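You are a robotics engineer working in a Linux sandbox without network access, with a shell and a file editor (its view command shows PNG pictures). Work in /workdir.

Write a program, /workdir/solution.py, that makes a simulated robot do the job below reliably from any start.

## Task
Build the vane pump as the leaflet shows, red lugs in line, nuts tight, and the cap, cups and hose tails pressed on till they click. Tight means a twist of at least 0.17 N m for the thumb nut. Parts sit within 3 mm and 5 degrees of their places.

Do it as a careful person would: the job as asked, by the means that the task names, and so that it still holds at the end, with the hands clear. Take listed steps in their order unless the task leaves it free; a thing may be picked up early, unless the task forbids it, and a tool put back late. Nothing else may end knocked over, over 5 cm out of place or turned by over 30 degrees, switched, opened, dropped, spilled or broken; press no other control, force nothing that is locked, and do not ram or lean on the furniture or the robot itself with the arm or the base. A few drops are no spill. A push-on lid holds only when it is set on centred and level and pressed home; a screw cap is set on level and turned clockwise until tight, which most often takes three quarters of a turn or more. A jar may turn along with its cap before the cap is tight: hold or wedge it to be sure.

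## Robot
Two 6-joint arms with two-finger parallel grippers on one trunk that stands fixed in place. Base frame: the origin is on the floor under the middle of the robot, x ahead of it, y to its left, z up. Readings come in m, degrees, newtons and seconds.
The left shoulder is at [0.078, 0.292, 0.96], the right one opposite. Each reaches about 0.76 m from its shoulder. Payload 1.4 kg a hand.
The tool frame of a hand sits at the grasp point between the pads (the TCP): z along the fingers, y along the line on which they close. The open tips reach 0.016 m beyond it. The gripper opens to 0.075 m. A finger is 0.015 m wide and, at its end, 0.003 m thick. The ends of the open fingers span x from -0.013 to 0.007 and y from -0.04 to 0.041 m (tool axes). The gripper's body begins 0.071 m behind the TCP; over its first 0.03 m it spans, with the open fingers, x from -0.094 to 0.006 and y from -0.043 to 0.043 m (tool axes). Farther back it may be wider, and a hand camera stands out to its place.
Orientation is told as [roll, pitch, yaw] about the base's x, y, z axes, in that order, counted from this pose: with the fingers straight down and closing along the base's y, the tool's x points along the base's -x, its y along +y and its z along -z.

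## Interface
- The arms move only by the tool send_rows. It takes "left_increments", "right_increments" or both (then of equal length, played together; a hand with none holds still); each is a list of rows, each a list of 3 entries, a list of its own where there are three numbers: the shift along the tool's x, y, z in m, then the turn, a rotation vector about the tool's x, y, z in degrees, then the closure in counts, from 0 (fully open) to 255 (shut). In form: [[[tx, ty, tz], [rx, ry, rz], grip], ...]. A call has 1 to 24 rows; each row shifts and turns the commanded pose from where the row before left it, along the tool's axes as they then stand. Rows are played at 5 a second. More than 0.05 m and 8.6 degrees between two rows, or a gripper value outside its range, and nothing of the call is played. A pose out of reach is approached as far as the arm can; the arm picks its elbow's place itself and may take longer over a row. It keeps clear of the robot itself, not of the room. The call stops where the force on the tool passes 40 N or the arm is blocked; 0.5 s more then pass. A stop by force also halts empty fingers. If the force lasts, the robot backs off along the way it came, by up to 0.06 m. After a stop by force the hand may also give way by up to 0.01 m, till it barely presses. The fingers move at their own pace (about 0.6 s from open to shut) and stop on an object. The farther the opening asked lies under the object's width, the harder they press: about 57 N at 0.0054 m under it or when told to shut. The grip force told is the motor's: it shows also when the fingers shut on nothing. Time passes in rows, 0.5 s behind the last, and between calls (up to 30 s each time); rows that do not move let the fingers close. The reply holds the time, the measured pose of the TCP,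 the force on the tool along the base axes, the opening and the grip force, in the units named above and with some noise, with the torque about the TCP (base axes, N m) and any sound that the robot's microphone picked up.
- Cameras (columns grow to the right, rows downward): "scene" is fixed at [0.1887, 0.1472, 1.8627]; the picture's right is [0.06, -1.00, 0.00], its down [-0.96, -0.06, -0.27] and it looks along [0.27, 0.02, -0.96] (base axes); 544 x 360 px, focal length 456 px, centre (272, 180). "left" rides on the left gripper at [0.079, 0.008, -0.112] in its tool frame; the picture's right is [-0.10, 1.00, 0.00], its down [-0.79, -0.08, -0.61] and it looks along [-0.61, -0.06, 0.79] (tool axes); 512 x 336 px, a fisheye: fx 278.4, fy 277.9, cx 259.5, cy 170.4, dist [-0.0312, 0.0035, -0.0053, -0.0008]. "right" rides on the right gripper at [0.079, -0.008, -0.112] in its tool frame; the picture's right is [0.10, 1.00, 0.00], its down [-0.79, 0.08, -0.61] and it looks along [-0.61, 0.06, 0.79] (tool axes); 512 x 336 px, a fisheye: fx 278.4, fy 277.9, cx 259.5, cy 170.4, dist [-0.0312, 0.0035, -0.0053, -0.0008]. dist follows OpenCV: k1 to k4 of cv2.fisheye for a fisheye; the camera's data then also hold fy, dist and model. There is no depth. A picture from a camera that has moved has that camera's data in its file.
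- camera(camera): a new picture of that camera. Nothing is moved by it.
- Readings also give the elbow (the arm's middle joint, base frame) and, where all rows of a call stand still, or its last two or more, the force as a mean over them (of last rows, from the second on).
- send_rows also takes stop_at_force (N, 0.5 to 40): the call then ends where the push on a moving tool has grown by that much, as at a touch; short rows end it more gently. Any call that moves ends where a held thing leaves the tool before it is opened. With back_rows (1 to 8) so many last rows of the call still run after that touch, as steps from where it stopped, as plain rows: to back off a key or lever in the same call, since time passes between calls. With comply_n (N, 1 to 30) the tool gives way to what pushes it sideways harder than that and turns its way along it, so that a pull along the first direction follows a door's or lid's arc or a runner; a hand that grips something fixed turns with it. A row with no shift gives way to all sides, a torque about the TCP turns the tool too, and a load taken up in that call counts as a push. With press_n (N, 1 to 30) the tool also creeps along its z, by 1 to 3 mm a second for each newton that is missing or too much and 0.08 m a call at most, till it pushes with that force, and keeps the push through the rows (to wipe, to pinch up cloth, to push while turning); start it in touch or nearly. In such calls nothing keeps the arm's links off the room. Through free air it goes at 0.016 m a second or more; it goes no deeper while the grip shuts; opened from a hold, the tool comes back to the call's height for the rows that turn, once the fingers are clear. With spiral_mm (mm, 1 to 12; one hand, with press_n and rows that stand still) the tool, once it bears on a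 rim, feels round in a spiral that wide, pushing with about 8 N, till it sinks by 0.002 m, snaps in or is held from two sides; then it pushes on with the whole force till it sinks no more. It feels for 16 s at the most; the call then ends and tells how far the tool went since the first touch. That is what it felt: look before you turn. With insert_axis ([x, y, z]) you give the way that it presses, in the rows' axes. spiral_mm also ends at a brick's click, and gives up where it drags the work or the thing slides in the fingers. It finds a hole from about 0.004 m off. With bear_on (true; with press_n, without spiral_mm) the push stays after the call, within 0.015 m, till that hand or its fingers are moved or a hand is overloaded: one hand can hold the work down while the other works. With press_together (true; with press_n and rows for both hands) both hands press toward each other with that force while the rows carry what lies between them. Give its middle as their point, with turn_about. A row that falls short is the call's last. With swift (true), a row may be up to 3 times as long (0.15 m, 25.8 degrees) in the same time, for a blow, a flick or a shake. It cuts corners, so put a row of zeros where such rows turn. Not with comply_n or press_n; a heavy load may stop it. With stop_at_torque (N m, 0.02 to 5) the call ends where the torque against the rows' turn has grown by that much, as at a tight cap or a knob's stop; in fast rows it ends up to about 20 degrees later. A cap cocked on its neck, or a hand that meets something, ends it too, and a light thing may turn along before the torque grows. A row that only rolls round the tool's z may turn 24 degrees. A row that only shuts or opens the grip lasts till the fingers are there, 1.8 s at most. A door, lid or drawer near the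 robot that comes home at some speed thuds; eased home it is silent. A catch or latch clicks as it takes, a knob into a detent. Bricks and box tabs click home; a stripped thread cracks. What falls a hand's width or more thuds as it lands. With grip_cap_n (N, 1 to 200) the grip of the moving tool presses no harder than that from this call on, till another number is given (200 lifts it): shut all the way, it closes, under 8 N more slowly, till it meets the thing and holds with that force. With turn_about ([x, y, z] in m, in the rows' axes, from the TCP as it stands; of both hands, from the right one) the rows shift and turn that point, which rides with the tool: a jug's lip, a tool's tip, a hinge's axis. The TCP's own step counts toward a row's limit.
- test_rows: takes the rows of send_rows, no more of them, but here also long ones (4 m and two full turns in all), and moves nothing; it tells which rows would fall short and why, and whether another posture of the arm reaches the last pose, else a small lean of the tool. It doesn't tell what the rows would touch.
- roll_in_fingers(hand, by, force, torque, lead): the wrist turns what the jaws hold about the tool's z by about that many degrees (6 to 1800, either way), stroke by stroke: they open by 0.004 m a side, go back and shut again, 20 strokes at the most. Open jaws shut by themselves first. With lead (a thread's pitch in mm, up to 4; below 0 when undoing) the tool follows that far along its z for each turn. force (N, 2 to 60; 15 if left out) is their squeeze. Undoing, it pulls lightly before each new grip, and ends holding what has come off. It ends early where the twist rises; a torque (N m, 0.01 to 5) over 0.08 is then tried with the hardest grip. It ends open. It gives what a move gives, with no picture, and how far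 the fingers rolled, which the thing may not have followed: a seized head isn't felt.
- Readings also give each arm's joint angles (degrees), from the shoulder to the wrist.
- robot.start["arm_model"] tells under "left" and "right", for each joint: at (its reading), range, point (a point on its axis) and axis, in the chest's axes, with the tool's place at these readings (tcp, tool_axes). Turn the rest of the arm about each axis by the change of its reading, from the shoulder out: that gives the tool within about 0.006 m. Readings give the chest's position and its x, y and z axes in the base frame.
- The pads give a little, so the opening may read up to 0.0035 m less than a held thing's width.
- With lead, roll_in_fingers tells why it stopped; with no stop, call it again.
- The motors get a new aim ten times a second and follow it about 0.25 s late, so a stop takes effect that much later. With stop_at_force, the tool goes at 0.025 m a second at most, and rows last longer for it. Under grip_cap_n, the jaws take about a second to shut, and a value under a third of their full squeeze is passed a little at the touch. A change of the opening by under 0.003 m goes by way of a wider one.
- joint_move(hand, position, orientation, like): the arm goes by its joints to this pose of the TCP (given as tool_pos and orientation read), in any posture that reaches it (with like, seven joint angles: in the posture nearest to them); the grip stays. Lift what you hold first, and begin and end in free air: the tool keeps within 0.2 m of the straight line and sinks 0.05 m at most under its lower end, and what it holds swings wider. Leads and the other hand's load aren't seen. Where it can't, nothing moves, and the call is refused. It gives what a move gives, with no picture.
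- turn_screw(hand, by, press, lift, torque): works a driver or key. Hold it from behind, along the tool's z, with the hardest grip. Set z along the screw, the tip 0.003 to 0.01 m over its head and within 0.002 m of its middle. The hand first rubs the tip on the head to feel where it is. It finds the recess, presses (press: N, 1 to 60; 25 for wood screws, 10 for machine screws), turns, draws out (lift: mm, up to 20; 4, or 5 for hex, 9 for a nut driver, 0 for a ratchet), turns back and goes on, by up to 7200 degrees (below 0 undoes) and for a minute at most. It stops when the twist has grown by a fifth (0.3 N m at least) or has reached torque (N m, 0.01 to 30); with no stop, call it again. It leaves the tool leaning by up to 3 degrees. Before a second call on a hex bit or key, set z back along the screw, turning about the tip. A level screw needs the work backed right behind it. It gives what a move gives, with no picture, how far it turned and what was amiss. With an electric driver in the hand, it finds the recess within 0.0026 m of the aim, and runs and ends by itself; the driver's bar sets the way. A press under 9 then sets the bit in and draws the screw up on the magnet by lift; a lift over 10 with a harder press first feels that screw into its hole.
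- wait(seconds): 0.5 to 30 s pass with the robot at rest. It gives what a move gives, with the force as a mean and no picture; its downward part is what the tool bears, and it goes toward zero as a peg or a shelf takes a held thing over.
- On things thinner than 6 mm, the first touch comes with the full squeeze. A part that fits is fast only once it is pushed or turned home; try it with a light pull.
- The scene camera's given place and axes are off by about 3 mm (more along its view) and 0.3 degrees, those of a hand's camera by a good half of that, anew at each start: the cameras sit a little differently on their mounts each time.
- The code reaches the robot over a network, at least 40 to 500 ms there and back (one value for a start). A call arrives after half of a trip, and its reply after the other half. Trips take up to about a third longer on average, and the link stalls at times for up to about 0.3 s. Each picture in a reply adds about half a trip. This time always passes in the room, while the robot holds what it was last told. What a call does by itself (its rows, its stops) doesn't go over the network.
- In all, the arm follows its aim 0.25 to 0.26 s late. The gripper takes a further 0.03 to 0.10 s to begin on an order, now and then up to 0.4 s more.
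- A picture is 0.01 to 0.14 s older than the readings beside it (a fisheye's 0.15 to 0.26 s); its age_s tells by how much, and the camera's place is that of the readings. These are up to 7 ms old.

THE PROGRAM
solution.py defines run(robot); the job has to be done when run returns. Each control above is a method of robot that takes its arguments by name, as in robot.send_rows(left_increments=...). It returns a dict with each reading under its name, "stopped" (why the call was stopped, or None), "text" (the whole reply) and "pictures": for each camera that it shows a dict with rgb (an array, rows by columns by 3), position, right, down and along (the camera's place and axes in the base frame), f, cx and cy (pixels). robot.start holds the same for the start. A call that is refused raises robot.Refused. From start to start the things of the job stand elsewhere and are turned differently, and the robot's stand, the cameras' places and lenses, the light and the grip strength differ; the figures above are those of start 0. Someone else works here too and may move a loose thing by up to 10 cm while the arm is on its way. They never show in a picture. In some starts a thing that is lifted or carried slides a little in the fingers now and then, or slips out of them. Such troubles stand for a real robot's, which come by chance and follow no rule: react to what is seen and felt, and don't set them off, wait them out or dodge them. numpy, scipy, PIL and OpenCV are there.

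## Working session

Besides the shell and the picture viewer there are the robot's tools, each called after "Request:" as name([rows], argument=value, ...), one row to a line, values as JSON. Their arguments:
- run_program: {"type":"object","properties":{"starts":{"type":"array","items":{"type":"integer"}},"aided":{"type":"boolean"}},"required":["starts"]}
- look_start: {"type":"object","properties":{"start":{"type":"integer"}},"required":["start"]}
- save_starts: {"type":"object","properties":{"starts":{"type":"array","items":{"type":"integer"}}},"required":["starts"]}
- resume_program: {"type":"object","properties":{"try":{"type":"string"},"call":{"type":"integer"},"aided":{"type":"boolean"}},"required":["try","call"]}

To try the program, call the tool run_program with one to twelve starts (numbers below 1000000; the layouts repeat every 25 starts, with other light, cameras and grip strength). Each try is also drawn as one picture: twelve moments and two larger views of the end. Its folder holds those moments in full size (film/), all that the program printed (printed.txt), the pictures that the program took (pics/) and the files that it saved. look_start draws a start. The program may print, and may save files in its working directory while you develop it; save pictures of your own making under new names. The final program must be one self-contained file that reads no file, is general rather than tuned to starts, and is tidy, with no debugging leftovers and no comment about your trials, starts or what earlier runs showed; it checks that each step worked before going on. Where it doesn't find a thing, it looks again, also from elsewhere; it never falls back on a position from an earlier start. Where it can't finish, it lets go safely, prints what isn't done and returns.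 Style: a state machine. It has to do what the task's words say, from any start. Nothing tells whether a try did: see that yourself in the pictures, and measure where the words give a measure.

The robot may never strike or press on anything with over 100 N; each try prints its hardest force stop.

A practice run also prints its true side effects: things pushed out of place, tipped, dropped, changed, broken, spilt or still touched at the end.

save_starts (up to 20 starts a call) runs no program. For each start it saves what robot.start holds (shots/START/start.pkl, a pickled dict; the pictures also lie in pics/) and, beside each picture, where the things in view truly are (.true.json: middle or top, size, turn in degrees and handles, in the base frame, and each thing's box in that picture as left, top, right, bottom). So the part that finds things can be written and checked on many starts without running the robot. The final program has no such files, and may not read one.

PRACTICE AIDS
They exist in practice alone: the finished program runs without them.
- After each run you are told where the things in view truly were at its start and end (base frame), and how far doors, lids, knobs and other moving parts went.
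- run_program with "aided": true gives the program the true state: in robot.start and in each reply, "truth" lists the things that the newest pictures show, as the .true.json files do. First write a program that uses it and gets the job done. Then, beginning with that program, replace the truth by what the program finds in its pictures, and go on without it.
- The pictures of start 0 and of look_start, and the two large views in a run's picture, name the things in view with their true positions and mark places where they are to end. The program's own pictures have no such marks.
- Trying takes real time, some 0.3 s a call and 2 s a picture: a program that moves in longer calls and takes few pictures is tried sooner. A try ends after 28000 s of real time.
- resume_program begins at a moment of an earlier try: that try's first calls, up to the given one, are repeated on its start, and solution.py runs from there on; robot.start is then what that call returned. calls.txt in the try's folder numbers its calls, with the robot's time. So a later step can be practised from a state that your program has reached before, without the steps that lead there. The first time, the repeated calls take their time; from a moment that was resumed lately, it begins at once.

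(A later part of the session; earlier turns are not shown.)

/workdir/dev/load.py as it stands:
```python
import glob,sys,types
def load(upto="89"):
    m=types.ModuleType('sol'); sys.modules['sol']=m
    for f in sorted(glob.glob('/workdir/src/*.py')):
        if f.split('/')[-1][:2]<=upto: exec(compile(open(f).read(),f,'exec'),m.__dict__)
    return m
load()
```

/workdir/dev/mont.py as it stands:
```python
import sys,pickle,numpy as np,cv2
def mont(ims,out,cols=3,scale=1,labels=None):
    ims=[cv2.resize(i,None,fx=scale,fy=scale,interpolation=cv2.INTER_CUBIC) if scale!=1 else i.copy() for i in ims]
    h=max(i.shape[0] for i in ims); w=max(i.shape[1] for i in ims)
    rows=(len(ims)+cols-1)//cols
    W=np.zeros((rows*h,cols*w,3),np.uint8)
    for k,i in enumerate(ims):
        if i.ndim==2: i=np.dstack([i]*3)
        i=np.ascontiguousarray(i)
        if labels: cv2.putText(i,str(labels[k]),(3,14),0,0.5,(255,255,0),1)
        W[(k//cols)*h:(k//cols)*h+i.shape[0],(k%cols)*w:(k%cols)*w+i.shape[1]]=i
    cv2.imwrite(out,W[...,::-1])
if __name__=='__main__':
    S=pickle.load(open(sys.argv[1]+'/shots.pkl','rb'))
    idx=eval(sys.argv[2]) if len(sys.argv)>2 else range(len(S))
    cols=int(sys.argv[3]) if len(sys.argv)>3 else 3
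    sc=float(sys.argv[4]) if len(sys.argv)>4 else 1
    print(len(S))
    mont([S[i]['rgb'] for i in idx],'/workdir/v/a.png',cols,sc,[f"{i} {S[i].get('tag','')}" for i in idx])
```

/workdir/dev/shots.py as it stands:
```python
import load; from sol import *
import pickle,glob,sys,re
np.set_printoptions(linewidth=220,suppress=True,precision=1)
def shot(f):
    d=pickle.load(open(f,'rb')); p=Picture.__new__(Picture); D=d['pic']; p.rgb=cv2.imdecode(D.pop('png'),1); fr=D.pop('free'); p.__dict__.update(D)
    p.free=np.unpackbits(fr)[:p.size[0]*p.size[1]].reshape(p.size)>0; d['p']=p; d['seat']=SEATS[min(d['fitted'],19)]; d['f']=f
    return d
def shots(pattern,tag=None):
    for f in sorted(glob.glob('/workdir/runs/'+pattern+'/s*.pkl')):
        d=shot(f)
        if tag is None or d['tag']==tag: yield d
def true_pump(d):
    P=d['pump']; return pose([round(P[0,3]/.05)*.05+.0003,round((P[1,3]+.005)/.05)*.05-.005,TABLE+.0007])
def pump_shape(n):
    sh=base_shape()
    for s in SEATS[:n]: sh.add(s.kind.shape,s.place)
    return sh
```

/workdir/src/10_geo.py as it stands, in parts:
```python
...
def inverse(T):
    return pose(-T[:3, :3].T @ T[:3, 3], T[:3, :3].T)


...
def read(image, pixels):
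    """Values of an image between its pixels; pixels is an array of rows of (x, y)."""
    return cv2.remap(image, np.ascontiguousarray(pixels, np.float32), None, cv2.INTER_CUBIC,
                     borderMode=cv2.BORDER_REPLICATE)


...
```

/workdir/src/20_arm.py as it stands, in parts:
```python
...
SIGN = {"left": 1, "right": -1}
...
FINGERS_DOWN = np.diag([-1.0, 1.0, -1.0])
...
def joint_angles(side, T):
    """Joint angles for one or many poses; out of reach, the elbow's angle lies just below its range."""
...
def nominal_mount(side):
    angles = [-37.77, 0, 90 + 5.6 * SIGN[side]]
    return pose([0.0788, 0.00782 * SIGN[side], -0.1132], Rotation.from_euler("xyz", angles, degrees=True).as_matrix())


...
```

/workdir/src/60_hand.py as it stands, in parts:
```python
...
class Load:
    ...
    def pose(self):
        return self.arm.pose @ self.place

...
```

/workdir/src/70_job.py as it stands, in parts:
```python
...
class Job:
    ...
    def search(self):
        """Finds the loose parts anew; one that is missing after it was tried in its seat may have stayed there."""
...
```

```bash
cd /workdir; sed -n 251,335p runs/045_start33/log.txt | cut -c1-170; cat dev/ss.py; cat dev/a1.py
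```

```text
## 5 carbon vane left [3.7 0.  3.7 0. ] [ 39.  21. 133.   5.  86.  -6.] at [311.3  96.1 754.5] rest 0 
# APPROACH t 370.4 call 218 cpu 41 rss 201
   hover 0.66 0.72/77 [ 1.3  4.1 -3.3  0.1] miss [-2.2  0.6 -3.2]
     shot 36 hover
# GRASP t 373.5 call 221 cpu 41 rss 201
     settle [-0.6 -0.4  0.1]
     settle [ 0.1 -0.3  1.1]
   at 0.65/77 [-0.6  0.7  0.1 -1.5]
     shot 37 at
   closed 3.8 33.6 [ 0.5 -0.6  2.9]
   held 0.64/33 [ 0.  -0.   0.1 -0.1  0.  -0. ] 0.97/27 [ 0.1 -1.5 -0.1 -1.8 -0.  -3.2]
     shot 38 held
# CARRY t 382.2 call 228 cpu 41 rss 201
   goal lift 13.8 True [3.8 3.8] slide 3.7
# INSERT t 386.6 call 229 cpu 41 rss 201
   held 0.62/27 [-0.  -0.   0.2 -0.1  0.   0. ] 0.62/27 [-0.1 -0.5  0.1 -0.1  0.   0.2]
   pump 0.66/645 [-0.3  0.1  0.1  0.9  2.6 -0.7]
     shot 39 over
   way ['5.8@70', '7.1@180'] [ 35.  44.  66.  57.  73. -54.]
     hover [ 3.3  3.3 19. ]
     settle [ 0.3 -2.7 18.6]
     settle [ 1.  -2.2 17.9]
     lags [-0.5  4.2 21.6]
   try (0, 0) [-3.5  4.  19.9] [ 0.5  4.3 21.3] [-2.8  3.7 19.2  0.3  0.3  0.7]
     hover [-1.2  2.9 -3.9]
     settle [ 2.6 -1.3 -3.4]
     settle [ 1.6 -0.5 -2.9]
     lags [-2.9  1.2 20.7]
   try (-2, 0) [-6.1  1.1 20.9] [-1.9  1.  20.8] [-3.9  0.7 18.4  0.6  0.3 -0. ]
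     hover [-2.8 -3.9 -4.9]
     settle [ 0.3  4.  -4.4]
     settle [ 0.3  3.8 -4.3]
   try (0, 2.5) [-5.1  5.3  9.6] [-2.5  8.   1.6] [-5.3  7.6  0.3  1.   0.2  0.4]
     hover [-4.3 -0.4 -9.6]
     settle [ 1.5  3.  -6.8]
     settle [-0.8  3.4 -7. ]
     lags [ 0.5 -8.   1.9]
   try (0, -2.5) [-1.6 -8.5  1.7] [ 8.3 -8.   0.5] [ 4.2 -9.5  0.5 -0.9  0.1 -0.8]
# CARRY t 432.5 call 258 cpu 42 rss 201
   goal lift 13.8 True [3.8 3.8] slide 3.7
# INSERT t 435.5 call 260 cpu 42 rss 201
   held 0.35/27 [-0.  -0.  -0.2 -0.2 -0.1 -0.1] 0.53/50 [-0.1  0.8  0.3  4.8 -0.  14.1]
   pump 0.67/620 [-0.4 -0.  -0.2 -0.6  0.7 -0.7]
     shot 40 over
# CARRY t 435.5 call 261 cpu 42 rss 201
   goal lift 0.0 False [7.8 2.4] slide 11.2
# SET_DOWN t 440.8 call 262 cpu 43 rss 201
   held 0.33/49 [-0.  -0.   0.2 -0.1  0.   0. ] 0.34/50 [-0.  -1.1 -0.1 -0.9 -0.   1.9]
     shot 41 down
     settle [-0.3  1.2 -1.2]
   down [-3.9  2.5 -4.5]
# CHOOSE t 447.6 call 268 cpu 43 rss 201
## 5 carbon vane left [3.7 0.  3.7 0. ] [ 39.  20. 134.   5.  86.  -6.] at [308.3  97.7 754.5] rest 0 
# APPROACH t 447.6 call 268 cpu 43 rss 201
   hover 0.61 0.66/77 [ 2.6  3.3 -3.9  0. ] miss [-2.1  0.9 -0.9]
     shot 42 hover
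# GRASP t 450.3 call 271 cpu 43 rss 201
     settle [-0.5 -0.2  0.2]
     settle [-0.8  0.8 -1.1]
   at 0.65/76 [-0.9  0.6 -0.1 -1.9]
     shot 43 at
   closed 3.8 33.0 [-0.4  0.7  1.1]
   held 0.79/27 [ 0.2 -0.1 -1.4 -0.8 -0.1 -0.4] 0.92/25 [ 0.4  0.1 -1.2 -1.4 -0.1 -3. ]
     shot 44 held
# CARRY t 459.1 call 278 cpu 43 rss 201
   goal lift 15.1 True [3.9 3.9] slide 3.3
# INSERT t 463.4 call 279 cpu 43 rss 201
   held 0.40/24 [-0.  -0.   0.6 -0.1  0.1  0. ] 0.45/20 [-0.1 -0.4  0.5 -1.3  0.2 -2.8]
   pump 0.65/630 [-0.3 -0.1  0.1  0.6  2.7 -0.7]
     shot 45 over
   way ['2.9@69', '4.0@179'] [ 35.  42.  70.  54.  72. -55.]
     hover [ 6.  -3.2 19.6]
     settle [ 2.9 -5.  19.2]
     settle [ 2.6 -4.8 18.3]
   try (0, 0) [ 3.6 -2.4 22.9] [ 5.  -2.5 24.5] [ 4.6 -4.2 23.7 -1.3 -0.3 -0.7]
     hover [ 6.4 -1.4 -2.7]
     settle [ 3.6 -3.8 -2.6]
     settle [ 1.3 -0.3 -1.4]
     lags [-2.5 -0.  25.4]
   try (-2, 0) [-3.8  0.6 25.8] [-1.4  0.5 25.8] [-2.  -0.9 23.9  0.3 -0.  -0.2]
     hover [-11.6   3.  -16.6]
     settle [-0.9  2.1 -8.9]
     settle [-2.5  2.8 -9.6]
   try (0, 2.5) [-7.5  5.5 17.4] [12.9  5.3  5.4] [12.9  5.3  5.4  6.6 -0.3  0.9]
     hover [-3.7  2.8 -1.8]
import sys,glob,cv2,numpy as np
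from mont import mont
d=sys.argv[1] if sys.argv[1]!='.' else sorted(glob.glob('/workdir/runs/*'))[-1]
if not d.startswith('/'): d=glob.glob('/workdir/runs/'+d+'*')[0]
idx=eval(sys.argv[2]); cols=int(sys.argv[3]) if len(sys.argv)>3 else 4; sc=float(sys.argv[4]) if len(sys.argv)>4 else 0.75
box=eval(sys.argv[5]) if len(sys.argv)>5 else (270,0,790,520)
mont([cv2.resize(cv2.imread(d+'/s%03d.jpg'%i)[box[1]:box[3],box[0]:box[2],::-1],None,fx=sc,fy=sc,interpolation=cv2.INTER_AREA) for i in idx],'/workdir/v/a.png',cols)
from shots import *
import collections
E=collections.defaultdict(list)
for d in shots(sys.argv[1],'over'):
    k=d['seat'].kind; L,P=d['poses']; est=carry(inverse(P)@L,k.middle); TP=true_pump(d)
    c=[t for t in d['truth'] if t['name']==k.name]
    if not c: continue
    t=min(c,key=lambda t:math.dist(t['centre'],carry(TP,est))); e=(est-carry(inverse(TP),t['centre']))/MM
    f=unit(np.cross(d['p'].tool[:3,1],UP)); e=np.r_[e@f,e@np.cross(UP,f),e[2]]
    if np.linalg.norm(e)<15: E[k.name].append(np.r_[e,t['tilt']])
for k,v in E.items():
    v=np.array(v); print(k,len(v),'mean',v.mean(0),'sd',v.std(0),'|',' '.join(str(x[:3]) for x in v[:9]))
```

```bash
cd /workdir/dev; python ss.py 045_start33 '[31,32,33,34,36,38,39,40]' 4 0.8; cat shots.py; python a1.py '045_*' 2>&1 | cut -c1-330
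```

```text
import load; from sol import *
import pickle,glob,sys,re
np.set_printoptions(linewidth=220,suppress=True,precision=1)
def shot(f):
    d=pickle.load(open(f,'rb')); p=Picture.__new__(Picture); D=d['pic']; p.rgb=cv2.imdecode(D.pop('png'),1); fr=D.pop('free'); p.__dict__.update(D)
    p.free=np.unpackbits(fr)[:p.size[0]*p.size[1]].reshape(p.size)>0; d['p']=p; d['seat']=SEATS[min(d['fitted'],19)]; d['f']=f
    return d
def shots(pattern,tag=None):
    for f in sorted(glob.glob('/workdir/runs/'+pattern+'/s*.pkl')):
        d=shot(f)
        if tag is None or d['tag']==tag: yield d
def true_pump(d):
    P=d['pump']; return pose([round(P[0,3]/.05)*.05+.0003,round((P[1,3]+.005)/.05)*.05-.005,TABLE+.0007])
def pump_shape(n):
    sh=base_shape()
    for s in SEATS[:n]: sh.add(s.kind.shape,s.place)
    return sh
dowel pin 28 mean [ 0.1  0.  -0.1  1.2] sd [1.5 0.4 2.9 1.1] | [ 0.2 -0.   0.1] [-2.  -0.5  2.2] [-0.9 -0.1  3.2] [ -4.5  -0.4 -12.1] [ 1.5  1.  -8.1] [ 1.4 -0.2  0.1] [ 0.3 -0.2  0. ] [ 1.4 -0.1  0.1] [ 0.2 -0.7  0.9]
slotted rotor 10 mean [-0.1 -0.4 -0.4  0.6] sd [0.5 0.4 0.3 0.5] | [-0.3  0.2 -0.2] [ 0.7  0.1 -0.5] [ 0.1  0.1 -0.9] [-0.6 -0.8 -0.7] [-0.4 -0.8 -0.3] [-0.1 -0.8 -0.2] [-0.6 -0.9 -0. ] [ 0.8 -0.3 -0.2] [-0.6 -0.2 -0.1]
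cylinder ring 10 mean [2.7 1.2 0.  0.2] sd [1.5 0.9 0.4 0.4] | [3.6 0.3 0. ] [3.6 1.6 0.5] [3.5 0.9 0.2] [ 3.2  1.  -0.4] [1.8 1.6 0.5] [ 3.3 -0.7 -0.9] [ 3.   1.3 -0.3] [2.5 1.8 0. ] [3.7 1.6 0.1]
carbon vane 50 mean [-0.8 -0.1  0.4 16.9] sd [ 2.6  0.9  3.2 32.5] | [ 1.2 -0.3  0.8] [ 1.8 -0.3 -1. ] [-0.2  0.1  1.1] [0.6 0.2 0.1] [ 2.  -0.4 -1.9] [ 3.1  0.9 -1.6] [ 1.8  0.2 -2. ] [-1.2 -6.  -4.6] [ 0.7 -0.4  0.8]
end plate 7 mean [ 1.7  1.4 -0.3  0.6] sd [1.4 2.1 0.4 0.5] | [-0.9  3.  -0.4] [ 2.3  0.7 -0.4] [ 2.  -3.3 -0.9] [ 0.4  3.5 -0.3] [1.4 2.8 0.4] [ 3.2  1.2 -0.6] [ 3.3  2.  -0.1]
thumb nut 28 mean [ 0.4  0.5 -0.5  0.5] sd [0.9 1.3 0.7 0.6] | [ 0.2 -0.3  0.1] [-0.5 -0.7 -0.3] [-0.2 -0.8  0.4] [-0.5  0.2  0.3] [ 0.2 -0.2 -0.9] [ 0.7  0.9 -1. ] [ 1.4 -0.8 -0.6] [ 0.7 -0.2 -0.2] [ 0.4 -0.6  0.1]
ball bearing 7 mean [-0.2 -0.   0.3  1.6] sd [1.2 0.5 0.7 0.7] | [ 0.2 -1.2 -0.1] [ 1.5  0.7 -1. ] [0.3 0.2 0.1] [-1.1  0.1  0.9] [-0.3  0.1  0.2] [-2.7  0.2  1.4] [ 0.6 -0.1  0.3]
```

View /workdir/v/a.png

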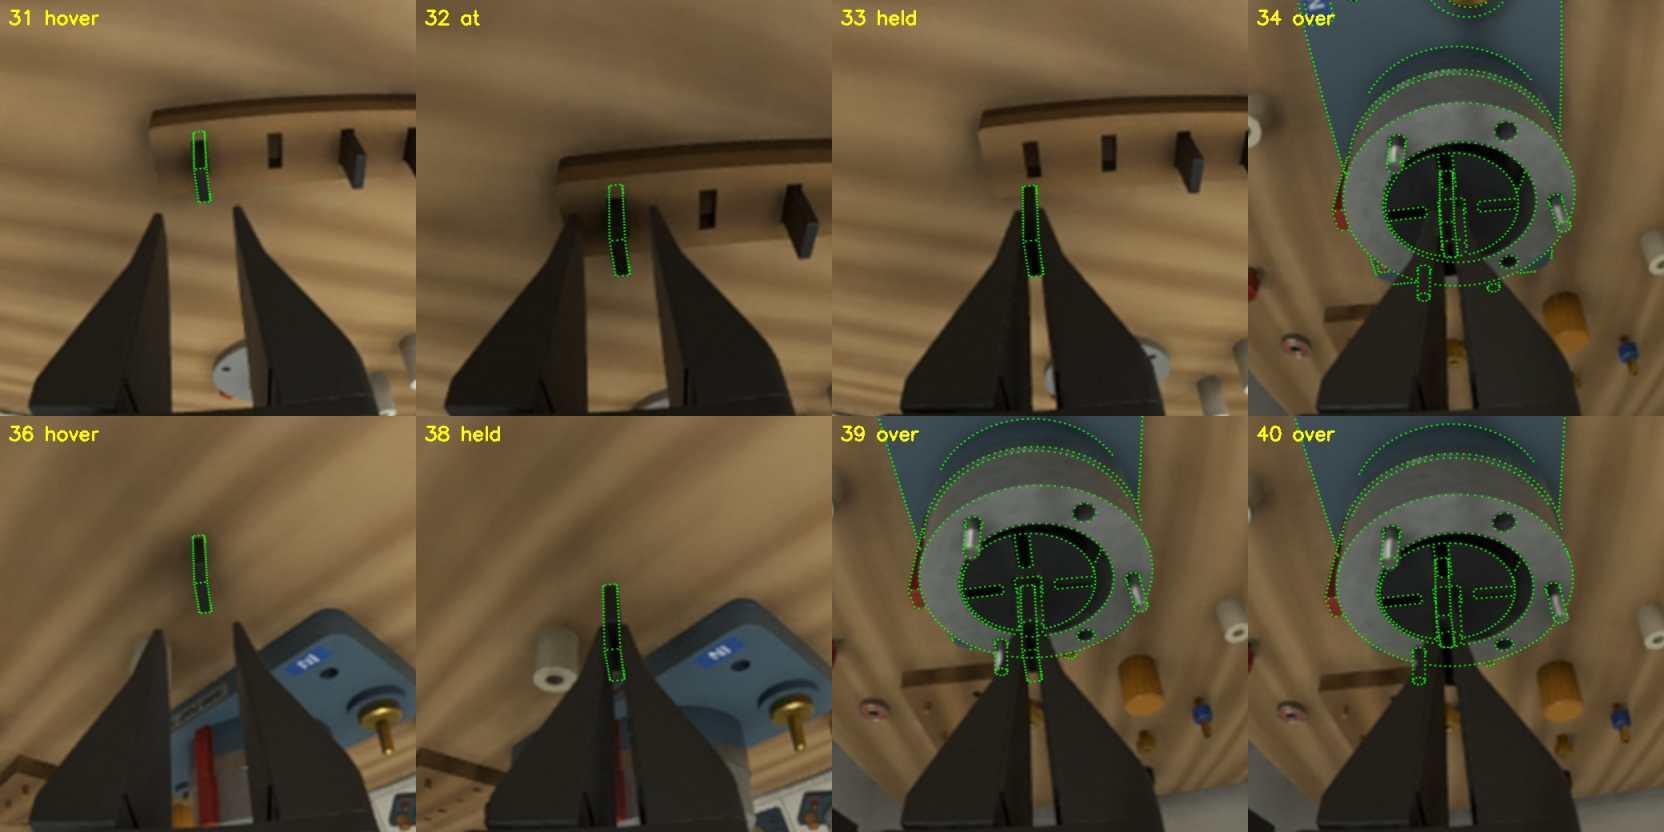

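```bash
cd /workdir; cat src/45_find.py src/47_things.py src/40_cal.py
```

```text
# ---------------------------------------------------------------- finding the pump

CELL = 2.5 * MM
BENCH = np.float32(np.mgrid[0.14:0.92:CELL, -0.66:0.74:CELL, TABLE:1].transpose(1, 2, 3, 0)[:, :, 0])


def cells_around(reach):
    """The offsets, in mm, of the bench's cells up to so many mm from one of them."""
    count = math.ceil(reach * MM / CELL)
    return np.moveaxis(np.mgrid[-count:count + 1, -count:count + 1], 0, -1) * CELL / MM


def on_bench(picture, image, z=TABLE):
    """An image laid on the bench's grid, and where the picture shows that grid."""
    pixels = picture.project(BENCH + UP * (z - TABLE))
    return read(image, pixels), picture.shows(pixels)


def learn_wood(arm, pictures):
    """Takes the bench's colour in this arm's camera as the measure of all other colours."""
    within_reach = np.linalg.norm(BENCH[..., :2] - [0.5, 0], axis=-1) < 0.4
    own = [picture for picture in pictures if picture.arm is arm]
    colours = np.concatenate([rgb[shown & within_reach] for rgb, shown in (on_bench(p, p.rgb) for p in own)])
    arm.wood = arm.wood + own[0].hues_of(np.median(colours, 0))
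    for picture in own:
        arm.place(picture)


def pump_guesses(pictures):
    """Poses at which the pump's blue base may lie, the likeliest first."""
    blue, seen = np.zeros(BENCH.shape[:2], np.float32), np.ones(BENCH.shape[:2], np.float32)
    for picture in pictures:
        colours, shown = on_bench(picture, picture.rgb, TABLE + DECK * MM)
        blue += shown * (np.abs(picture.hues_of(colours) - [0.76, 0, -0.2]) < [0.15, 0.1, 0.6]).all(-1)
        seen += shown
    guesses = []
    for yaw in range(-90, 90, 10):
        local = np.abs(cells_around(160) @ turn("z", yaw)[:2, :2])
        deck = (local < [62, 115]).all(-1) * 2.0 - (local < [85, 138]).all(-1)
        score = cv2.filter2D(blue / seen, -1, deck)
        guesses.append((score.max(), yaw, BENCH[np.unravel_index(score.argmax(), score.shape)]))
    return [pose(middle, turn("z", yaw + half)) for _, yaw, middle in sorted(guesses, key=lambda g: -g[0])[:3]
            for half in (0, 180)]


def share_shown(picture, shape, T):
    return picture.shows(picture.project(carry(T, shape.samples(UP)[0]))).mean()


def find_pump(arms, pictures):
    """A calibration from all these pictures, or None where they do not show the pump."""
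    shape, tried = BASE, []
    for rank, guess in itertools.product(range(3), pump_guesses(pictures)):
        picture = sorted(pictures, key=lambda p: -share_shown(p, shape, guess) ** 2 / math.dist(p.eye[:3, 3], guess[:3, 3]))[rank]
        tried.append((locate(picture, shape, guess, spread([3] * 3, [15] * 3)), picture))
        if tried[-1][0].support > 0.72:
            break
    fit, first = max(tried, key=lambda entry: entry[0].support)
    if fit.support < 0.55:
        return None
    calibration = Calibration(arms, fit.pose)
    calibration.add(first, fit)
    near = [p for p in pictures if p is not first and math.dist(p.eye[:3, 3], fit.pose[:3, 3]) < 0.48]
    near.sort(key=lambda p: math.dist(p.eye[:3, 3], fit.pose[:3, 3]) / max(share_shown(p, shape, fit.pose), 0.01))
    for _ in range(2):
        near = [picture for picture in near if not calibration.learn(picture, shape)]
    return calibration


# ---------------------------------------------------------------- finding the parts

class Thing:
    """A loose part where it was seen last, and how well it was seen."""

    def __init__(self, kind, T, score=0.0):
        self.kind, self.pose, self.score = kind, T, score

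    @property
    def middle(self):
        return carry(self.pose, self.kind.middle)

    @property
    def rest(self):
        """Which of its kind's ways to rest it is nearest to."""
        return int(np.argmax([rest[2, :3] @ self.pose[2, :3] for rest in self.kind.rests]))

    @property
    def solid(self):
        return self.kind.shape, self.pose

    def overlaps(self, other):
        return math.dist(self.middle[:2], other.middle[:2]) < 0.8 * (self.kind.radius + other.kind.radius) + 3 * MM

    def spread(self, slide, yaw):
        """Covariance of its pose as it rests, about its middle."""
        turns = self.kind.period or abs(self.pose[2, 2]) < 0.5
        return spread([0.3, 0.3, yaw if turns else 0.01], [slide, slide, min(slide, 1.5)])

    def settled(self, T):
        """The same part, level, where this pose puts it."""
        yaw = math.degrees(to_rotvec(T[:3, :3] @ self.pose[:3, :3].T)[2])
        turned = turned_about(self.pose, turn("z", yaw), self.middle)
        return Thing(self.kind, shifted(turned, carry(T, self.kind.middle) - self.middle), self.score)


def paint_at(picture, pixels, paint):
    return float(paint_share(picture.hues_of(read(picture.rgb, pixels[None])), paint).mean()) if len(pixels) else 0.0


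def paint_match(picture, thing, blockers=()):
    """How well the part shows its colours, on its upper side or else on its flank; None where it is mostly hidden."""
    eye, kind = picture.eye[:3, 3], thing.kind
    own_eye = carry(inverse(thing.pose), eye)

    def match(paint, skin):
        points = carry(thing.pose, skin)
        shown = picture.shows(picture.project(points)) & ~kind.shape.hides(skin, own_eye, -MM)
        for shape, T in blockers:
            shown &= ~shape.hides(carry(inverse(T), points), carry(inverse(T), eye))
        return [paint_at(picture, picture.project(points[shown]), paint)] if shown.mean() > 0.3 else []

    main, *others = (match(*mark) for mark in kind.skins[thing.rest])
    for _, _, r, z0, z1, *_ in kind.painted.rounds[:1] if kind.tumbles and thing.rest == 0 else ():
        main += match(kind.paint, np.array([flat(heading(own_eye) + a) * r + UP * z for a in range(-40, 41, 20)
                                            for z in np.linspace(z0, z1, 6)[1:-1]]))
    return max(main) * (0.7 + 0.3 * min(sum(others, []), default=max(main))) if main else None


def paint_beyond(picture, thing):
    """How much of what lies just outside the part's outline has its colour too."""
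    hull = cv2.convexHull(np.float32(picture.project(carry(thing.pose, thing.kind.points))))[:, 0]
    ahead = np.roll(hull, -1, 0) - hull
    weights = np.cumsum(np.linalg.norm(ahead, axis=1))
    sides = np.searchsorted(weights, (np.arange(32) + 0.5) / 32 * weights[-1])
    pixels = hull[sides] + ahead[sides] / 2 + 3 * unit(ahead[sides])[:, ::-1] * [1, -1]
    return paint_at(picture, pixels[picture.shows(pixels)], thing.kind.paint)


def near(solids, point, reach=0.2):
    return [(shape, T) for shape, T in solids if math.dist(T[:2, 3], point[:2]) < reach]


def glimpse(picture, thing, slide, yaw, blockers=()):
    """Looks for a part within some mm and degrees of its expected pose: the part as seen and the fit."""
    shape, middle = thing.kind.shape, thing.middle
    reach = round(2 * slide * MM * picture.focal[0] / math.dist(picture.eye[:3, 3], middle))
    starts = [T for _, T in best_shifts(picture, shape, thing.pose, reach, blockers, 2)] if reach > 3 else [None]
    found = []
    for start in starts:
        fit = Fit(picture, shape, thing.pose, thing.spread(slide, yaw), middle, start, blockers)
        seen = thing.settled(fit.pose)
        seen.score = fit.support * (paint_match(picture, seen, blockers) or 0.0) ** 0.5
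        found.append((seen, fit))
    return max(found, key=lambda entry: entry[0].score - 0.02 * entry[1].surprise)


def height_seen(picture, seat, pump, blockers):
    """How many mm over its seat a part shows, and how clearly."""
    found, goal = [], pump @ seat.place
    for height in np.arange(0, seat.mouths[0] + 3, 2.5):
        thing = Thing(seat.kind, shifted(goal, UP * height * MM))
        fit = Fit(picture, seat.kind.shape, thing.pose, spread([0.7, 0.7, 1], [0.4, 0.4, 1]), thing.middle, None, blockers, 3)
        paint = paint_match(picture, Thing(seat.kind, fit.pose), blockers)
        found.append((fit.support * (0.5 if paint is None else paint ** 0.5), (fit.pose - goal)[2, 3] / MM))
    dbg("   heights", " ".join("%.1f:%.2f" % each[::-1] for each in found))
    return max(found)[::-1]


def peaks_of(score, apart, least, count):
    """The cells of a map's highest peaks."""
    size = 2 * round(apart * MM / CELL) + 1
    cells = np.argwhere((score >= cv2.dilate(score, np.ones((size, size)))) & (score > least))
    return [tuple(cell) for cell in cells[np.argsort(-score[tuple(cells.T)])][:count]]


class Overview:
    """What several pictures together show at each of some heights over the bench."""

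    HEIGHTS = np.array([8, 17, 27, 37])

    def __init__(self, pictures, tall=()):
        self.pictures = pictures
        self.paints = np.zeros((len(self.HEIGHTS), *BENCH.shape[:2], len(PAINTS)), np.float32)
        self.edges = np.zeros((*BENCH.shape[:2], 2), np.float32)
        self.weights = np.zeros(self.paints.shape[:3], np.float32)
        for picture in map(copy.copy, pictures):
            hues = picture.hues_of(cv2.GaussianBlur(picture.rgb, (0, 0), 0.7))
            shares = np.stack([paint_share(hues, paint) for paint in PAINTS], -1)
            for shape, T in tall:
                for piece in shape.pieces():
                    picture.hide(carry(T, piece), 1)
            for k, height in enumerate(self.HEIGHTS):
                points = BENCH + np.float32(UP * height * MM)
                pixels = cv2.resize(np.float32(picture.project(cv2.resize(points, None, fx=0.25, fy=0.25))), BENCH.shape[1::-1])
                weight = picture.shows(pixels) * np.float32(0.01 / ((points - picture.eye[:3, 3]) ** 2).sum(-1) ** 2)
                self.paints[k] += cv2.remap(shares, pixels, None, cv2.INTER_LINEAR) * weight[..., None]
                self.weights[k] += weight
                if height == Stand.TOP:
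                    self.edges += edge_field(read(picture.tones, pixels), 0.05) * cv2.erode(weight, None)[..., None]
        self.paints /= self.weights[..., None] + 1e-4
        self.edges /= self.weights[list(self.HEIGHTS).index(Stand.TOP), ..., None] + 1e-4
        self.bare = self.plane("wood", 0) > 0.55

    def views_of(self, point, count):
        """The nearest pictures that show this point."""
        showing = [picture for picture in self.pictures if picture.shows(picture.project(point))]
        return sorted(showing, key=lambda picture: math.dist(picture.eye[:3, 3], point))[:count]

    def plane(self, paint, height):
        return np.ascontiguousarray(self.paints[np.abs(self.HEIGHTS - height / MM).argmin(), ..., list(PAINTS).index(paint)])

    def stand(self, stand):
        """The pose of a wooden block, found by its upper edges and what it holds, or None."""
        points, runs, _, weights = (np.concatenate(column) for column in zip(*stand.shape.edges))
        top, guesses = np.abs(points[:, 2] - stand.TOP * MM) < 1e-6, []
        offsets = cells_around(np.linalg.norm(points, axis=1).max() / MM + 3)
        wood = cv2.blur(self.plane("wood", stand.TOP * MM), (25, 25))
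        held = [(self.plane(kind.paint, T[2, 3] + 0.7 * kind.height), T[:3, 3]) for kind, T in stand.sockets]
        for R in (turn("z", yaw) for yaw in range(0, 180, 4)):
            kernel = np.zeros(offsets.shape, np.float32)
            cells = np.round((points[top] @ R.T)[:, :2] / CELL).astype(int) + len(offsets) // 2
            angles = 2 * np.arctan2(*(runs[top] @ R.T).T[1::-1])
            np.add.at(kernel, tuple(cells.T), np.stack([np.cos(angles), -np.sin(angles)], 1) * weights[top, None])
            score = sum(cv2.filter2D(self.edges[..., k], -1, kernel[..., k]) for k in (0, 1)) / weights[top].sum()
            for plane, place in held:
                score += np.roll(plane, -np.round((R @ place)[:2] / CELL).astype(int), (0, 1)) / len(held) / 2
            guesses += [(score[cell] * wood[cell], pose(BENCH[cell], R)) for cell in peaks_of(score * wood, 20, 0.1, 2)]
        found = []
        for (_, T), half in itertools.product(sorted(guesses, key=lambda guess: -guess[0])[:5], (0, 180)):
            fits = [Fit(picture, stand.shape, T @ at(0, 0, 0, half), spread([0.3, 0.3, 3], [3, 3, 1.5]))
                    for picture in self.views_of(T[:3, 3], 3)]
            found.append((np.mean([fit.support for fit in fits]), max(fits, key=lambda fit: fit.support * fit.seen).pose))
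        support, T = max(found, key=lambda entry: entry[0], default=(0, None))
        return pose([*T[:2, 3], TABLE], turn("z", heading(T[:, 0]))) if support > 0.45 else None

    def guesses(self, kind, stands, where, count):
        """Where a part of this kind may rest, by its colour: for each place, the part in its different turns."""
        floor = np.zeros(BENCH.shape[:2])
        for stand, T in stands:
            floor[(np.abs(carry(inverse(T), BENCH)[..., :2]) < stand.half).all(-1)] = stand.TOP * MM
            yield from ([Thing(kind, T @ place, 0.08)] for each, place in stand.sockets
                        if each is kind and where[cell_of((T @ place)[:3, 3])])
        distance = np.linalg.norm(cells_around(kind.radius / MM + 20), axis=-1)
        for rest, ((_, skin), *_) in zip(kind.rests, kind.skins):
            skin = carry(rest, skin)
            radii = np.hypot(*skin[:, :2].T) / MM
            inside = (distance <= min(radii.max(), kind.radius / MM) + 0.5) & (distance >= radii.min() - 2)
            outside = np.abs(distance - radii.max() - 9) < 4
            score = sum((floor == level) * cv2.filter2D(self.plane(kind.paint, skin[:, 2].mean() + level), -1,
                                                        inside / inside.sum() - outside / outside.sum())
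                        for level in np.unique(floor)) * where
            period = kind.period or (1 if rest[2, 2] ** 2 > 0.5 else 180 if kind.flips else 360)
            for cell in peaks_of(score, kind.radius / MM + 4, max(0.08, 0.4 * score.max()), count):
                yield [Thing(kind, pose(BENCH[cell] + UP * floor[cell], turn("z", yaw)) @ rest, 0.03 * rest[2, 2] ** 3)
                       for yaw in range(0, period, 12)]

    def judged(self, turns, blockers):
        """The best of these guesses at one part, refined and scored in the nearest pictures."""
        blockers, best = near(blockers, turns[0].middle), Thing(turns[0].kind, turns[0].pose)
        views = list(itertools.islice((picture for picture in self.views_of(best.middle, 8)
                                       if share_shown(picture, *best.solid) > 0.7
                                       and paint_match(picture, best, blockers) is not None), 3))
        if len(turns) > 1:
            turns.sort(key=lambda thing: -sum(best_shifts(picture, *thing.solid, 4)[0][0] * (paint_match(picture, thing) or 0)
                                              for picture in views[:2]))
        for guess in turns[:2] if views else ():
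            seen = [glimpse(picture, guess, 3, 6, blockers)[0] for picture in views]
            scores = [each.score * (1 - paint_beyond(picture, each)) for picture, each in zip(views, seen)]
            thing = seen[int(np.argmax(scores))]
            thing.score = float(np.mean(scores)) + guess.score
            best = max(best, thing, key=lambda each: each.score)
        return best

    def things(self, kinds, stands, solids, where, around):
        """Looks in these cells for one part of each kind listed, the large ones first, preferring those around a point."""
        found = []
        for kind in sorted(set(kinds), key=lambda kind: (-kind.radius, kind.name)):
            guesses = self.guesses(kind, stands, where & ~covered([thing.solid for thing in found], 2), 2 * kinds.count(kind) + 4)
            own, judged = [], [self.judged(turns, solids) for turns in guesses]
            for thing in judged:
                thing.score -= max(math.dist(thing.middle, around) - 0.38, 0)
            for thing in sorted(judged, key=lambda thing: -thing.score):
                if thing.score > 0.3 and not any(thing.overlaps(other) for other in own):
                    own.append(thing)
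            found += own[:kinds.count(kind)]
            self.spare = getattr(self, "spare", []) + own[kinds.count(kind):]  # dbg
        return found


def cell_of(point):
    return tuple(np.clip(np.round((point - BENCH[0, 0])[:2] / CELL).astype(int), 0, np.array(BENCH.shape[:2]) - 1))


def widened(cells, margin):
    return cv2.distanceTransform(np.uint8(~cells), cv2.DIST_L2, 3) <= margin * MM / CELL


def covered(solids, margin):
    """The bench's cells within some mm of these solids."""
    cells = np.zeros(BENCH.shape[:2], np.uint8)
    for shape, T in solids:
        for piece in shape.pieces():
            corners = (carry(T, piece) - BENCH[0, 0])[:, 1::-1] / CELL
            cv2.fillConvexPoly(cells, cv2.convexHull(np.round(corners * 8).astype(np.int32)), 1, shift=3)
    return widened(cells > 0, margin)


# ---------------------------------------------------------------- learning where the hands truly are

class Calibration:
    """Finds the pump's place and both arms' misreadings from the hand cameras' views of the pump."""

    SIZES = np.r_[FLAW_SIZES, 0.1, 0.1, 0.1, 0.3, 0.3, 0.4]
    EACH = len(SIZES)

    def __init__(self, arms, pump):
        self.arms, self.views = arms, []
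        self.prior = np.r_[np.tile(np.r_[USUAL_FLAWS, np.zeros(6)], 2), pump[:2, 3] / MM, heading(pump[:, 0])]
        self.firmness = np.diag(np.r_[self.SIZES, self.SIZES, 50, 50, 10] ** -2.0)
        self.values, self.covariance = self.prior.copy(), np.linalg.inv(self.firmness)

    def pump_of(self, values):
        return pose([values[-3] * MM, values[-2] * MM, TABLE], turn("z", values[-1]))

    @property
    def pump(self):
        return self.pump_of(self.values)

    def share_of(self, arm, values):
        """An arm's flaws and its camera's place."""
        own = values[self.EACH * self.arms.index(arm):][:self.EACH]
        return own[:-6], twisted(arm.first_mount, own[-6:], arm.first_mount[:3, 3])

    def seen_pump(self, arm, q, values):
        """The pump's pose in the camera's axes."""
        flaws, mount = self.share_of(arm, values)
        return inverse(flawed_pose(arm.side, q, flaws) @ mount) @ self.pump_of(values)

    def linearised(self, arm, reading):
        q, first = joint_angles(arm.side, reading), self.EACH * self.arms.index(arm)
        here, rates = self.seen_pump(arm, q, self.values), np.zeros((6, len(self.values)))
        for i in [*range(first, first + self.EACH), -3, -2, -1]:
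            moved = self.seen_pump(arm, q, self.values + 0.01 * np.eye(len(self.values))[i])
            rates[:, i] = twist_between(here, moved, np.zeros(3)) / 0.01
        return here, rates

    def doubt(self, picture):
        """Covariance of the pump's pose about the camera, as this picture will show it."""
        rates, axes = self.linearised(picture.arm, picture.reading)[1], np.kron(np.eye(2), picture.eye[:3, :3])
        return axes @ rates @ self.covariance @ rates.T @ axes.T + spread([0.25] * 3, [1.0] * 3)

    def add(self, picture, fit):
        axes = np.kron(np.eye(2), picture.eye[:3, :3])
        noise = axes.T @ np.linalg.inv(fit.information) @ axes * 4 + spread([0.07] * 3, [0.3] * 3)
        self.views.append({"arm": picture.arm, "reading": picture.reading, "weight": np.linalg.inv(noise),
                           "seen": inverse(picture.eye) @ fit.pose, "at": self.values + 99})
        for _ in range(3):
            self.solve()
        for arm in self.arms:
            arm.errors, arm.mount = self.share_of(arm, self.values)

    def learn(self, picture, shape, blockers=()):
        """Fits the pump's shape to a picture and takes that in; None where it is not seen well."""
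        picture.arm.place(picture)
        if share_shown(picture, shape, self.pump) < 0.3:
            return None
        fit = locate(picture, shape, self.pump, self.doubt(picture), blockers)
        if fit.support < 0.6:
            return None
        self.add(picture, fit)
        return fit

    def solve(self):
        firmness, pull = self.firmness.copy(), self.firmness @ (self.prior - self.values)
        for view in self.views:
            if np.abs(view["at"] - self.values).max() > 2:
                here, view["rates"] = self.linearised(view["arm"], view["reading"])
                view["at"], view["miss"] = self.values, twist_between(here, view["seen"], np.zeros(3))
                view.setdefault("fresh", True)
            miss = view["miss"] - view["rates"] @ (self.values - view["at"])
            trust = 1.0 if view["fresh"] else 1 / (1 + miss @ view["weight"] @ miss / 25)
            view["fresh"] = False
            firmness += trust * view["rates"].T @ view["weight"] @ view["rates"]
            pull += trust * view["rates"].T @ view["weight"] @ miss
        self.covariance = np.linalg.inv(firmness)
        self.values = self.values + self.covariance @ pull


def locate(picture, shape, expected, doubt, blockers=()):
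    """The best fit of a large shape whose pose about the camera is in doubt by this covariance."""
    eye = picture.eye[:3, 3]
    loose = math.sqrt(np.diag(doubt)[:3].max()) + math.sqrt(np.diag(doubt)[3:].max()) / 4
    starts = [(1.0, expected)]
    if loose > 0.8:
        turns = (0,) if loose < 1.5 else (-5, -2.5, 0, 2.5, 5)
        starts = [found for a in turns for found in best_shifts(
            picture, shape, turned_about(expected, turn("z", a), expected[:3, 3]), min(50, int(15 * loose)), blockers,
            blur=1.5)]
    starts = sorted(starts, key=lambda found: -found[0])[:3]
    fits = [Fit(picture, shape, expected, doubt * 4, eye, start, blockers, 6) for _, start in starts]
    return Fit(picture, shape, expected, doubt * 16, eye, max(fits, key=lambda fit: fit.support).pose, blockers)
```

```bash
cd /workdir/dev; python ss.py 045_start32 '[0,1,5,6]' 2 0.8 '(0,0,1024,672)'; ls ../runs/045_start32 ../runs/045_start32/film | head -40; ls ../runs/045_start32/pics | wc -l; du -sh ../runs; df -h /workdir | tail -1
```

```text
../runs/045_start32:
calls.txt
film
film.png
log.txt
pics
printed.txt
s000.jpg
s000.pkl
s001.jpg
s001.pkl
s002.jpg
s002.pkl
s003.jpg
s003.pkl
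s004.jpg
s004.pkl
s005.jpg
s005.pkl
s006.jpg
s006.pkl
solution.py
trace.txt

../runs/045_start32/film:
00_0s.png
01_21s.png
02_43s.png
03_68s.png
04_110s.png
05_131s.png
06_148s.png
07_177s.png
08_234s.png
09_301s.png
10_390s.png
11_445s.png
176
2.4G	../runs
/dev/vda        252G  4.0G   78G   5% /
```

View /workdir/v/a.png

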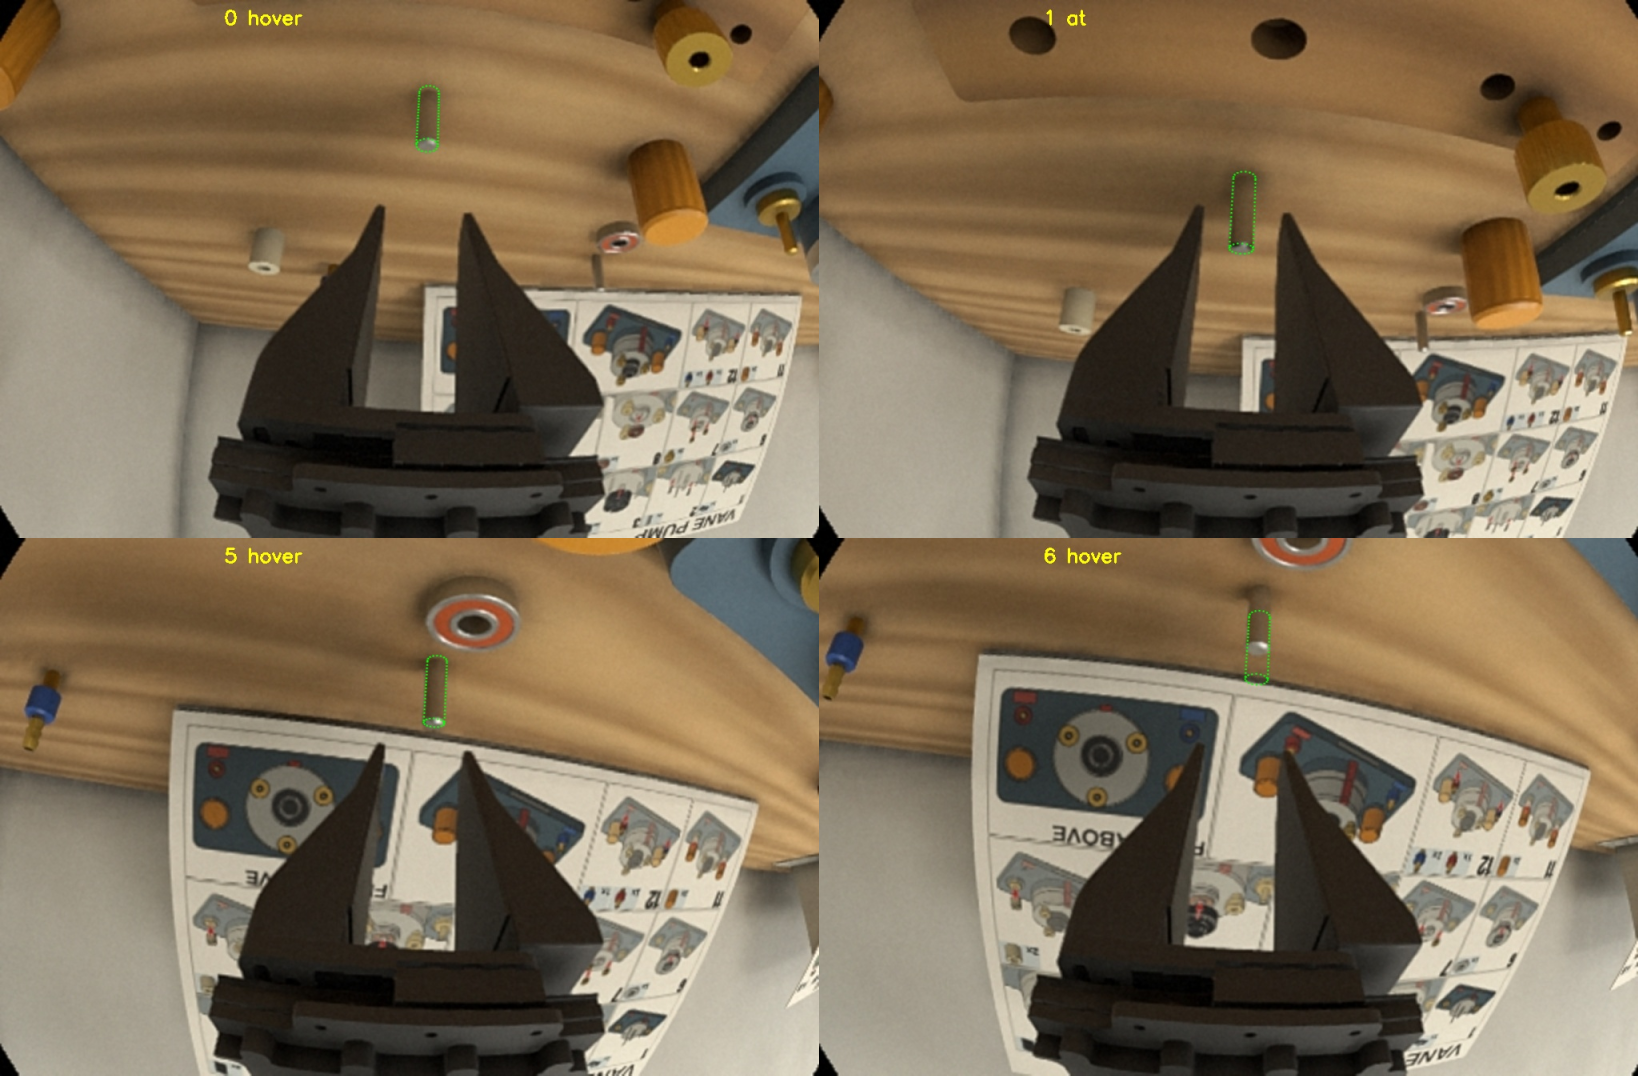

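```bash
cd /workdir; awk '/^6[4-9] |^7[01] /{p=1} /^72 /{p=0} p' runs/045_start32/trace.txt | grep -v "^chest\|^$\|_grasp\|_elbow\|gripper_width\|allow a turn\|torque" | grep -v "^left_[wom]" | cut -c1-200 | head -80; ls runs/045_start32/pics | sed -n 1,60p | tr '\n' ' '; sed -n 62,72p runs/045_start32/calls.txt | cut -c1-150
```

```text
64 camera {'camera': 'right'}
65 joint_move {'hand': 'right', 'position': [0.5199035811019179, 0.025722212187991884, 0.8482590209800667], 'orientation': [-5.0365605920560395, -26.969967501453464, 2.8730311354102676], 'like': [38.7
time: 132.8
left_tool_pos: [0.2726, 0.3722, 1.0051]
left_joint angles: [-17.5, -7.8, 0.0, 105.3, 74.7, 89.3, -9.6]
right_tool_pos: [0.5184, 0.0248, 0.8435]
right_orientation: [-5.5, -26.4, 3.1]
right_wrist_force: [2.8, 1.7, -0.6]
right_joint angles: [38.7, 70.3, 0.0, 26.0, 64.9, 109.6, 33.6]
66 send_rows {'right_increments': 2}
time: 134.0
left_tool_pos: [0.2725, 0.3724, 1.0051]
left_joint angles: [-17.5, -7.8, 0.0, 105.3, 74.7, 89.3, -9.7]
right_tool_pos: [0.5075, 0.0168, 0.8539]
right_orientation: [-7.1, -24.2, 3.9]
right_wrist_force: [2.3, 1.7, 0.4]
right_joint angles: [38.7, 69.3, 0.0, 25.4, 69.2, 109.6, 33.6]
67 send_rows {'right_increments': 11}
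time: 136.9
left_tool_pos: [0.2724, 0.3727, 1.0051]
left_joint angles: [-17.5, -7.8, 0.0, 105.3, 74.7, 89.3, -9.7]
right_tool_pos: [0.6446, -0.1471, 0.7949]
right_orientation: [-2.3, -35.3, 15.7]
right_wrist_force: [-7.1, -1.5, -1.0]
right_mean force: [-5.84, -1.7, 0.26]
right_joint angles: [15.3, 63.7, 0.0, 54.1, 27.0, 92.1, -0.4]
68 camera {'camera': 'right'}
69 send_rows {'right_increments': 1}
time: 138.2
left_tool_pos: [0.2724, 0.3727, 1.0051]
left_joint angles: [-17.5, -7.8, 0.0, 105.3, 74.7, 89.3, -9.7]
right_tool_pos: [0.6437, -0.1474, 0.8031]
right_orientation: [-2.3, -34.6, 15.7]
right_wrist_force: [-3.6, -1.1, -2.3]
right_joint angles: [15.3, 63.5, 0.0, 52.2, 29.7, 92.1, -0.4]
70 send_rows {'right_increments': 6}
time: 140.1
left_tool_pos: [0.2724, 0.3727, 1.0051]
left_joint angles: [-17.5, -7.8, 0.0, 105.3, 74.7, 89.3, -9.7]
right_tool_pos: [0.6609, -0.1394, 0.8055]
right_orientation: [-2.3, -36.6, 16.2]
right_wrist_force: [-2.2, -0.9, 0.0]
right_mean force: [-2.56, -0.92, 0.58]
right_joint angles: [15.5, 67.7, 0.0, 44.3, 31.4, 91.9, -0.5]
71 camera {'camera': 'right'}
000_left.json 000_left.png 000_right.json 000_right.png 000_scene.json 000_scene.png 005_left.json 005_left.png 007_left.json 007_left.png 009_left.json 009_left.png 012_left.json 012_left.png 014_left.json 014_left.png 016_left.json 016_left.png 020_right.json 020_right.png 023_right.json 023_right.png 025_right.json 025_right.png 027_right.json 027_right.png 030_right.json 030_right.png 032_right.json 032_right.png 035_right.json 035_right.png 037_right.json 037_right.png 040_right.json 040_right.png 045_left.json 045_left.png 047_left.json 047_left.png 050_left.json 050_left.png 054_right.json 054_right.png 058_right.json 058_right.png 064_right.json 064_right.png 067_right.json 067_right.png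 079_right.json 079_right.png 083_right.json 083_right.png 087_right.json 087_right.png 090_right.json 090_right.png 093_right.json 093_right.png 62 129.1 s send_rows
63 131.4 s send_rows
64 131.5 s camera
65 132.8 s joint_move
66 134.0 s send_rows
67 136.9 s send_rows
68 137.0 s camera
69 138.2 s send_rows
70 140.1 s send_rows
71 140.2 s camera
72 142.2 s send_rows
```

```bash
cd /workdir; cat runs/045_start32/pics/067_right.json; cat > dev/g3.py <<'EOF'
import load; from sol import *
import re,json,glob,sys
np.set_printoptions(linewidth=220,suppress=True,precision=1)
def calls(d):
    out={}
    for blk in re.split(r'(?m)^(?=\d+ [a-z_]+ \{)',open(d+'/trace.txt').read())[1:]:
        n,name=blk.split()[:2]; c=dict(name=name,head=blk.splitlines()[0],text=blk)
        for side in SIGN:
            m=re.search(side+r'_tool_pos: (\[.*\])',blk)
            if m:
                R=Rotation.from_euler('xyz',eval(re.search(side+r'_orientation: (\[.*\])',blk)[1]),degrees=True).as_matrix()
                c[side]=pose(eval(m[1]),R@FINGERS_DOWN); c['t']=float(re.search(r'time: (\S+)',blk)[1])
                c[side+'q']=np.delete(eval(re.search(side+r'_joint angles: (\[.*\])',blk)[1]),2)
                c[side+'f']=np.array(eval(re.search(side+r'_wrist_force: (\[.*\])',blk)[1]))
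        out[int(n)]=c
    return out
if __name__=='__main__':
  A=[]
  for d in sorted(glob.glob('/workdir/runs/%s'%sys.argv[1])):
    C=calls(d)
    for f in sorted(glob.glob(d+'/pics/*.json')):
        n=int(f.split('/')[-1][:3]); side=f.split('_')[-1][:-5]
        if n==0 or side=='scene': continue
        j=json.load(open(f)); c=C.get(n)
        if side not in c: continue
        eye=pose(j['position'],np.array([j['right'],j['down'],j['along']]).T); rd=eye@inverse(nominal_mount(side))
        dq=joint_angles(side,rd)-joint_angles(side,c[side]); dp=(rd-c[side])[:3,3]*1e3
        A.append((np.linalg.norm(dp),d[-7:],n,dp,dq,c['head'][-30:],c[side+'q']))
  x=np.array([a[0] for a in A]); print(len(x),np.percentile(x,[10,50,80,90,95,99]))
  for a in sorted(A,key=lambda a:-a[0])[:14]: print('%.1f'%a[0],*a[1:])
EOF
cd dev; python g3.py '045_*'
```

```text
{"position": [0.3988, 0.0229, 0.9102], "right": [-0.0949, 0.9911, -0.0933], "down": [0.3875, 0.1232, 0.9136], "along": [0.9169, 0.0505, -0.3958], "f": 278.4, "cx": 259.5, "cy": 170.4, "fy": 277.9, "dist": [-0.0312, 0.0035, -0.0053, -0.0008], "model": "fisheye", "age_s": 0.239}Traceback (most recent call last):
  File "/workdir/dev/g3.py", line 25, in <module>
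    if side not in c: continue
       ^^^^^^^^^^^^^
TypeError: argument of type 'NoneType' is not iterable
```

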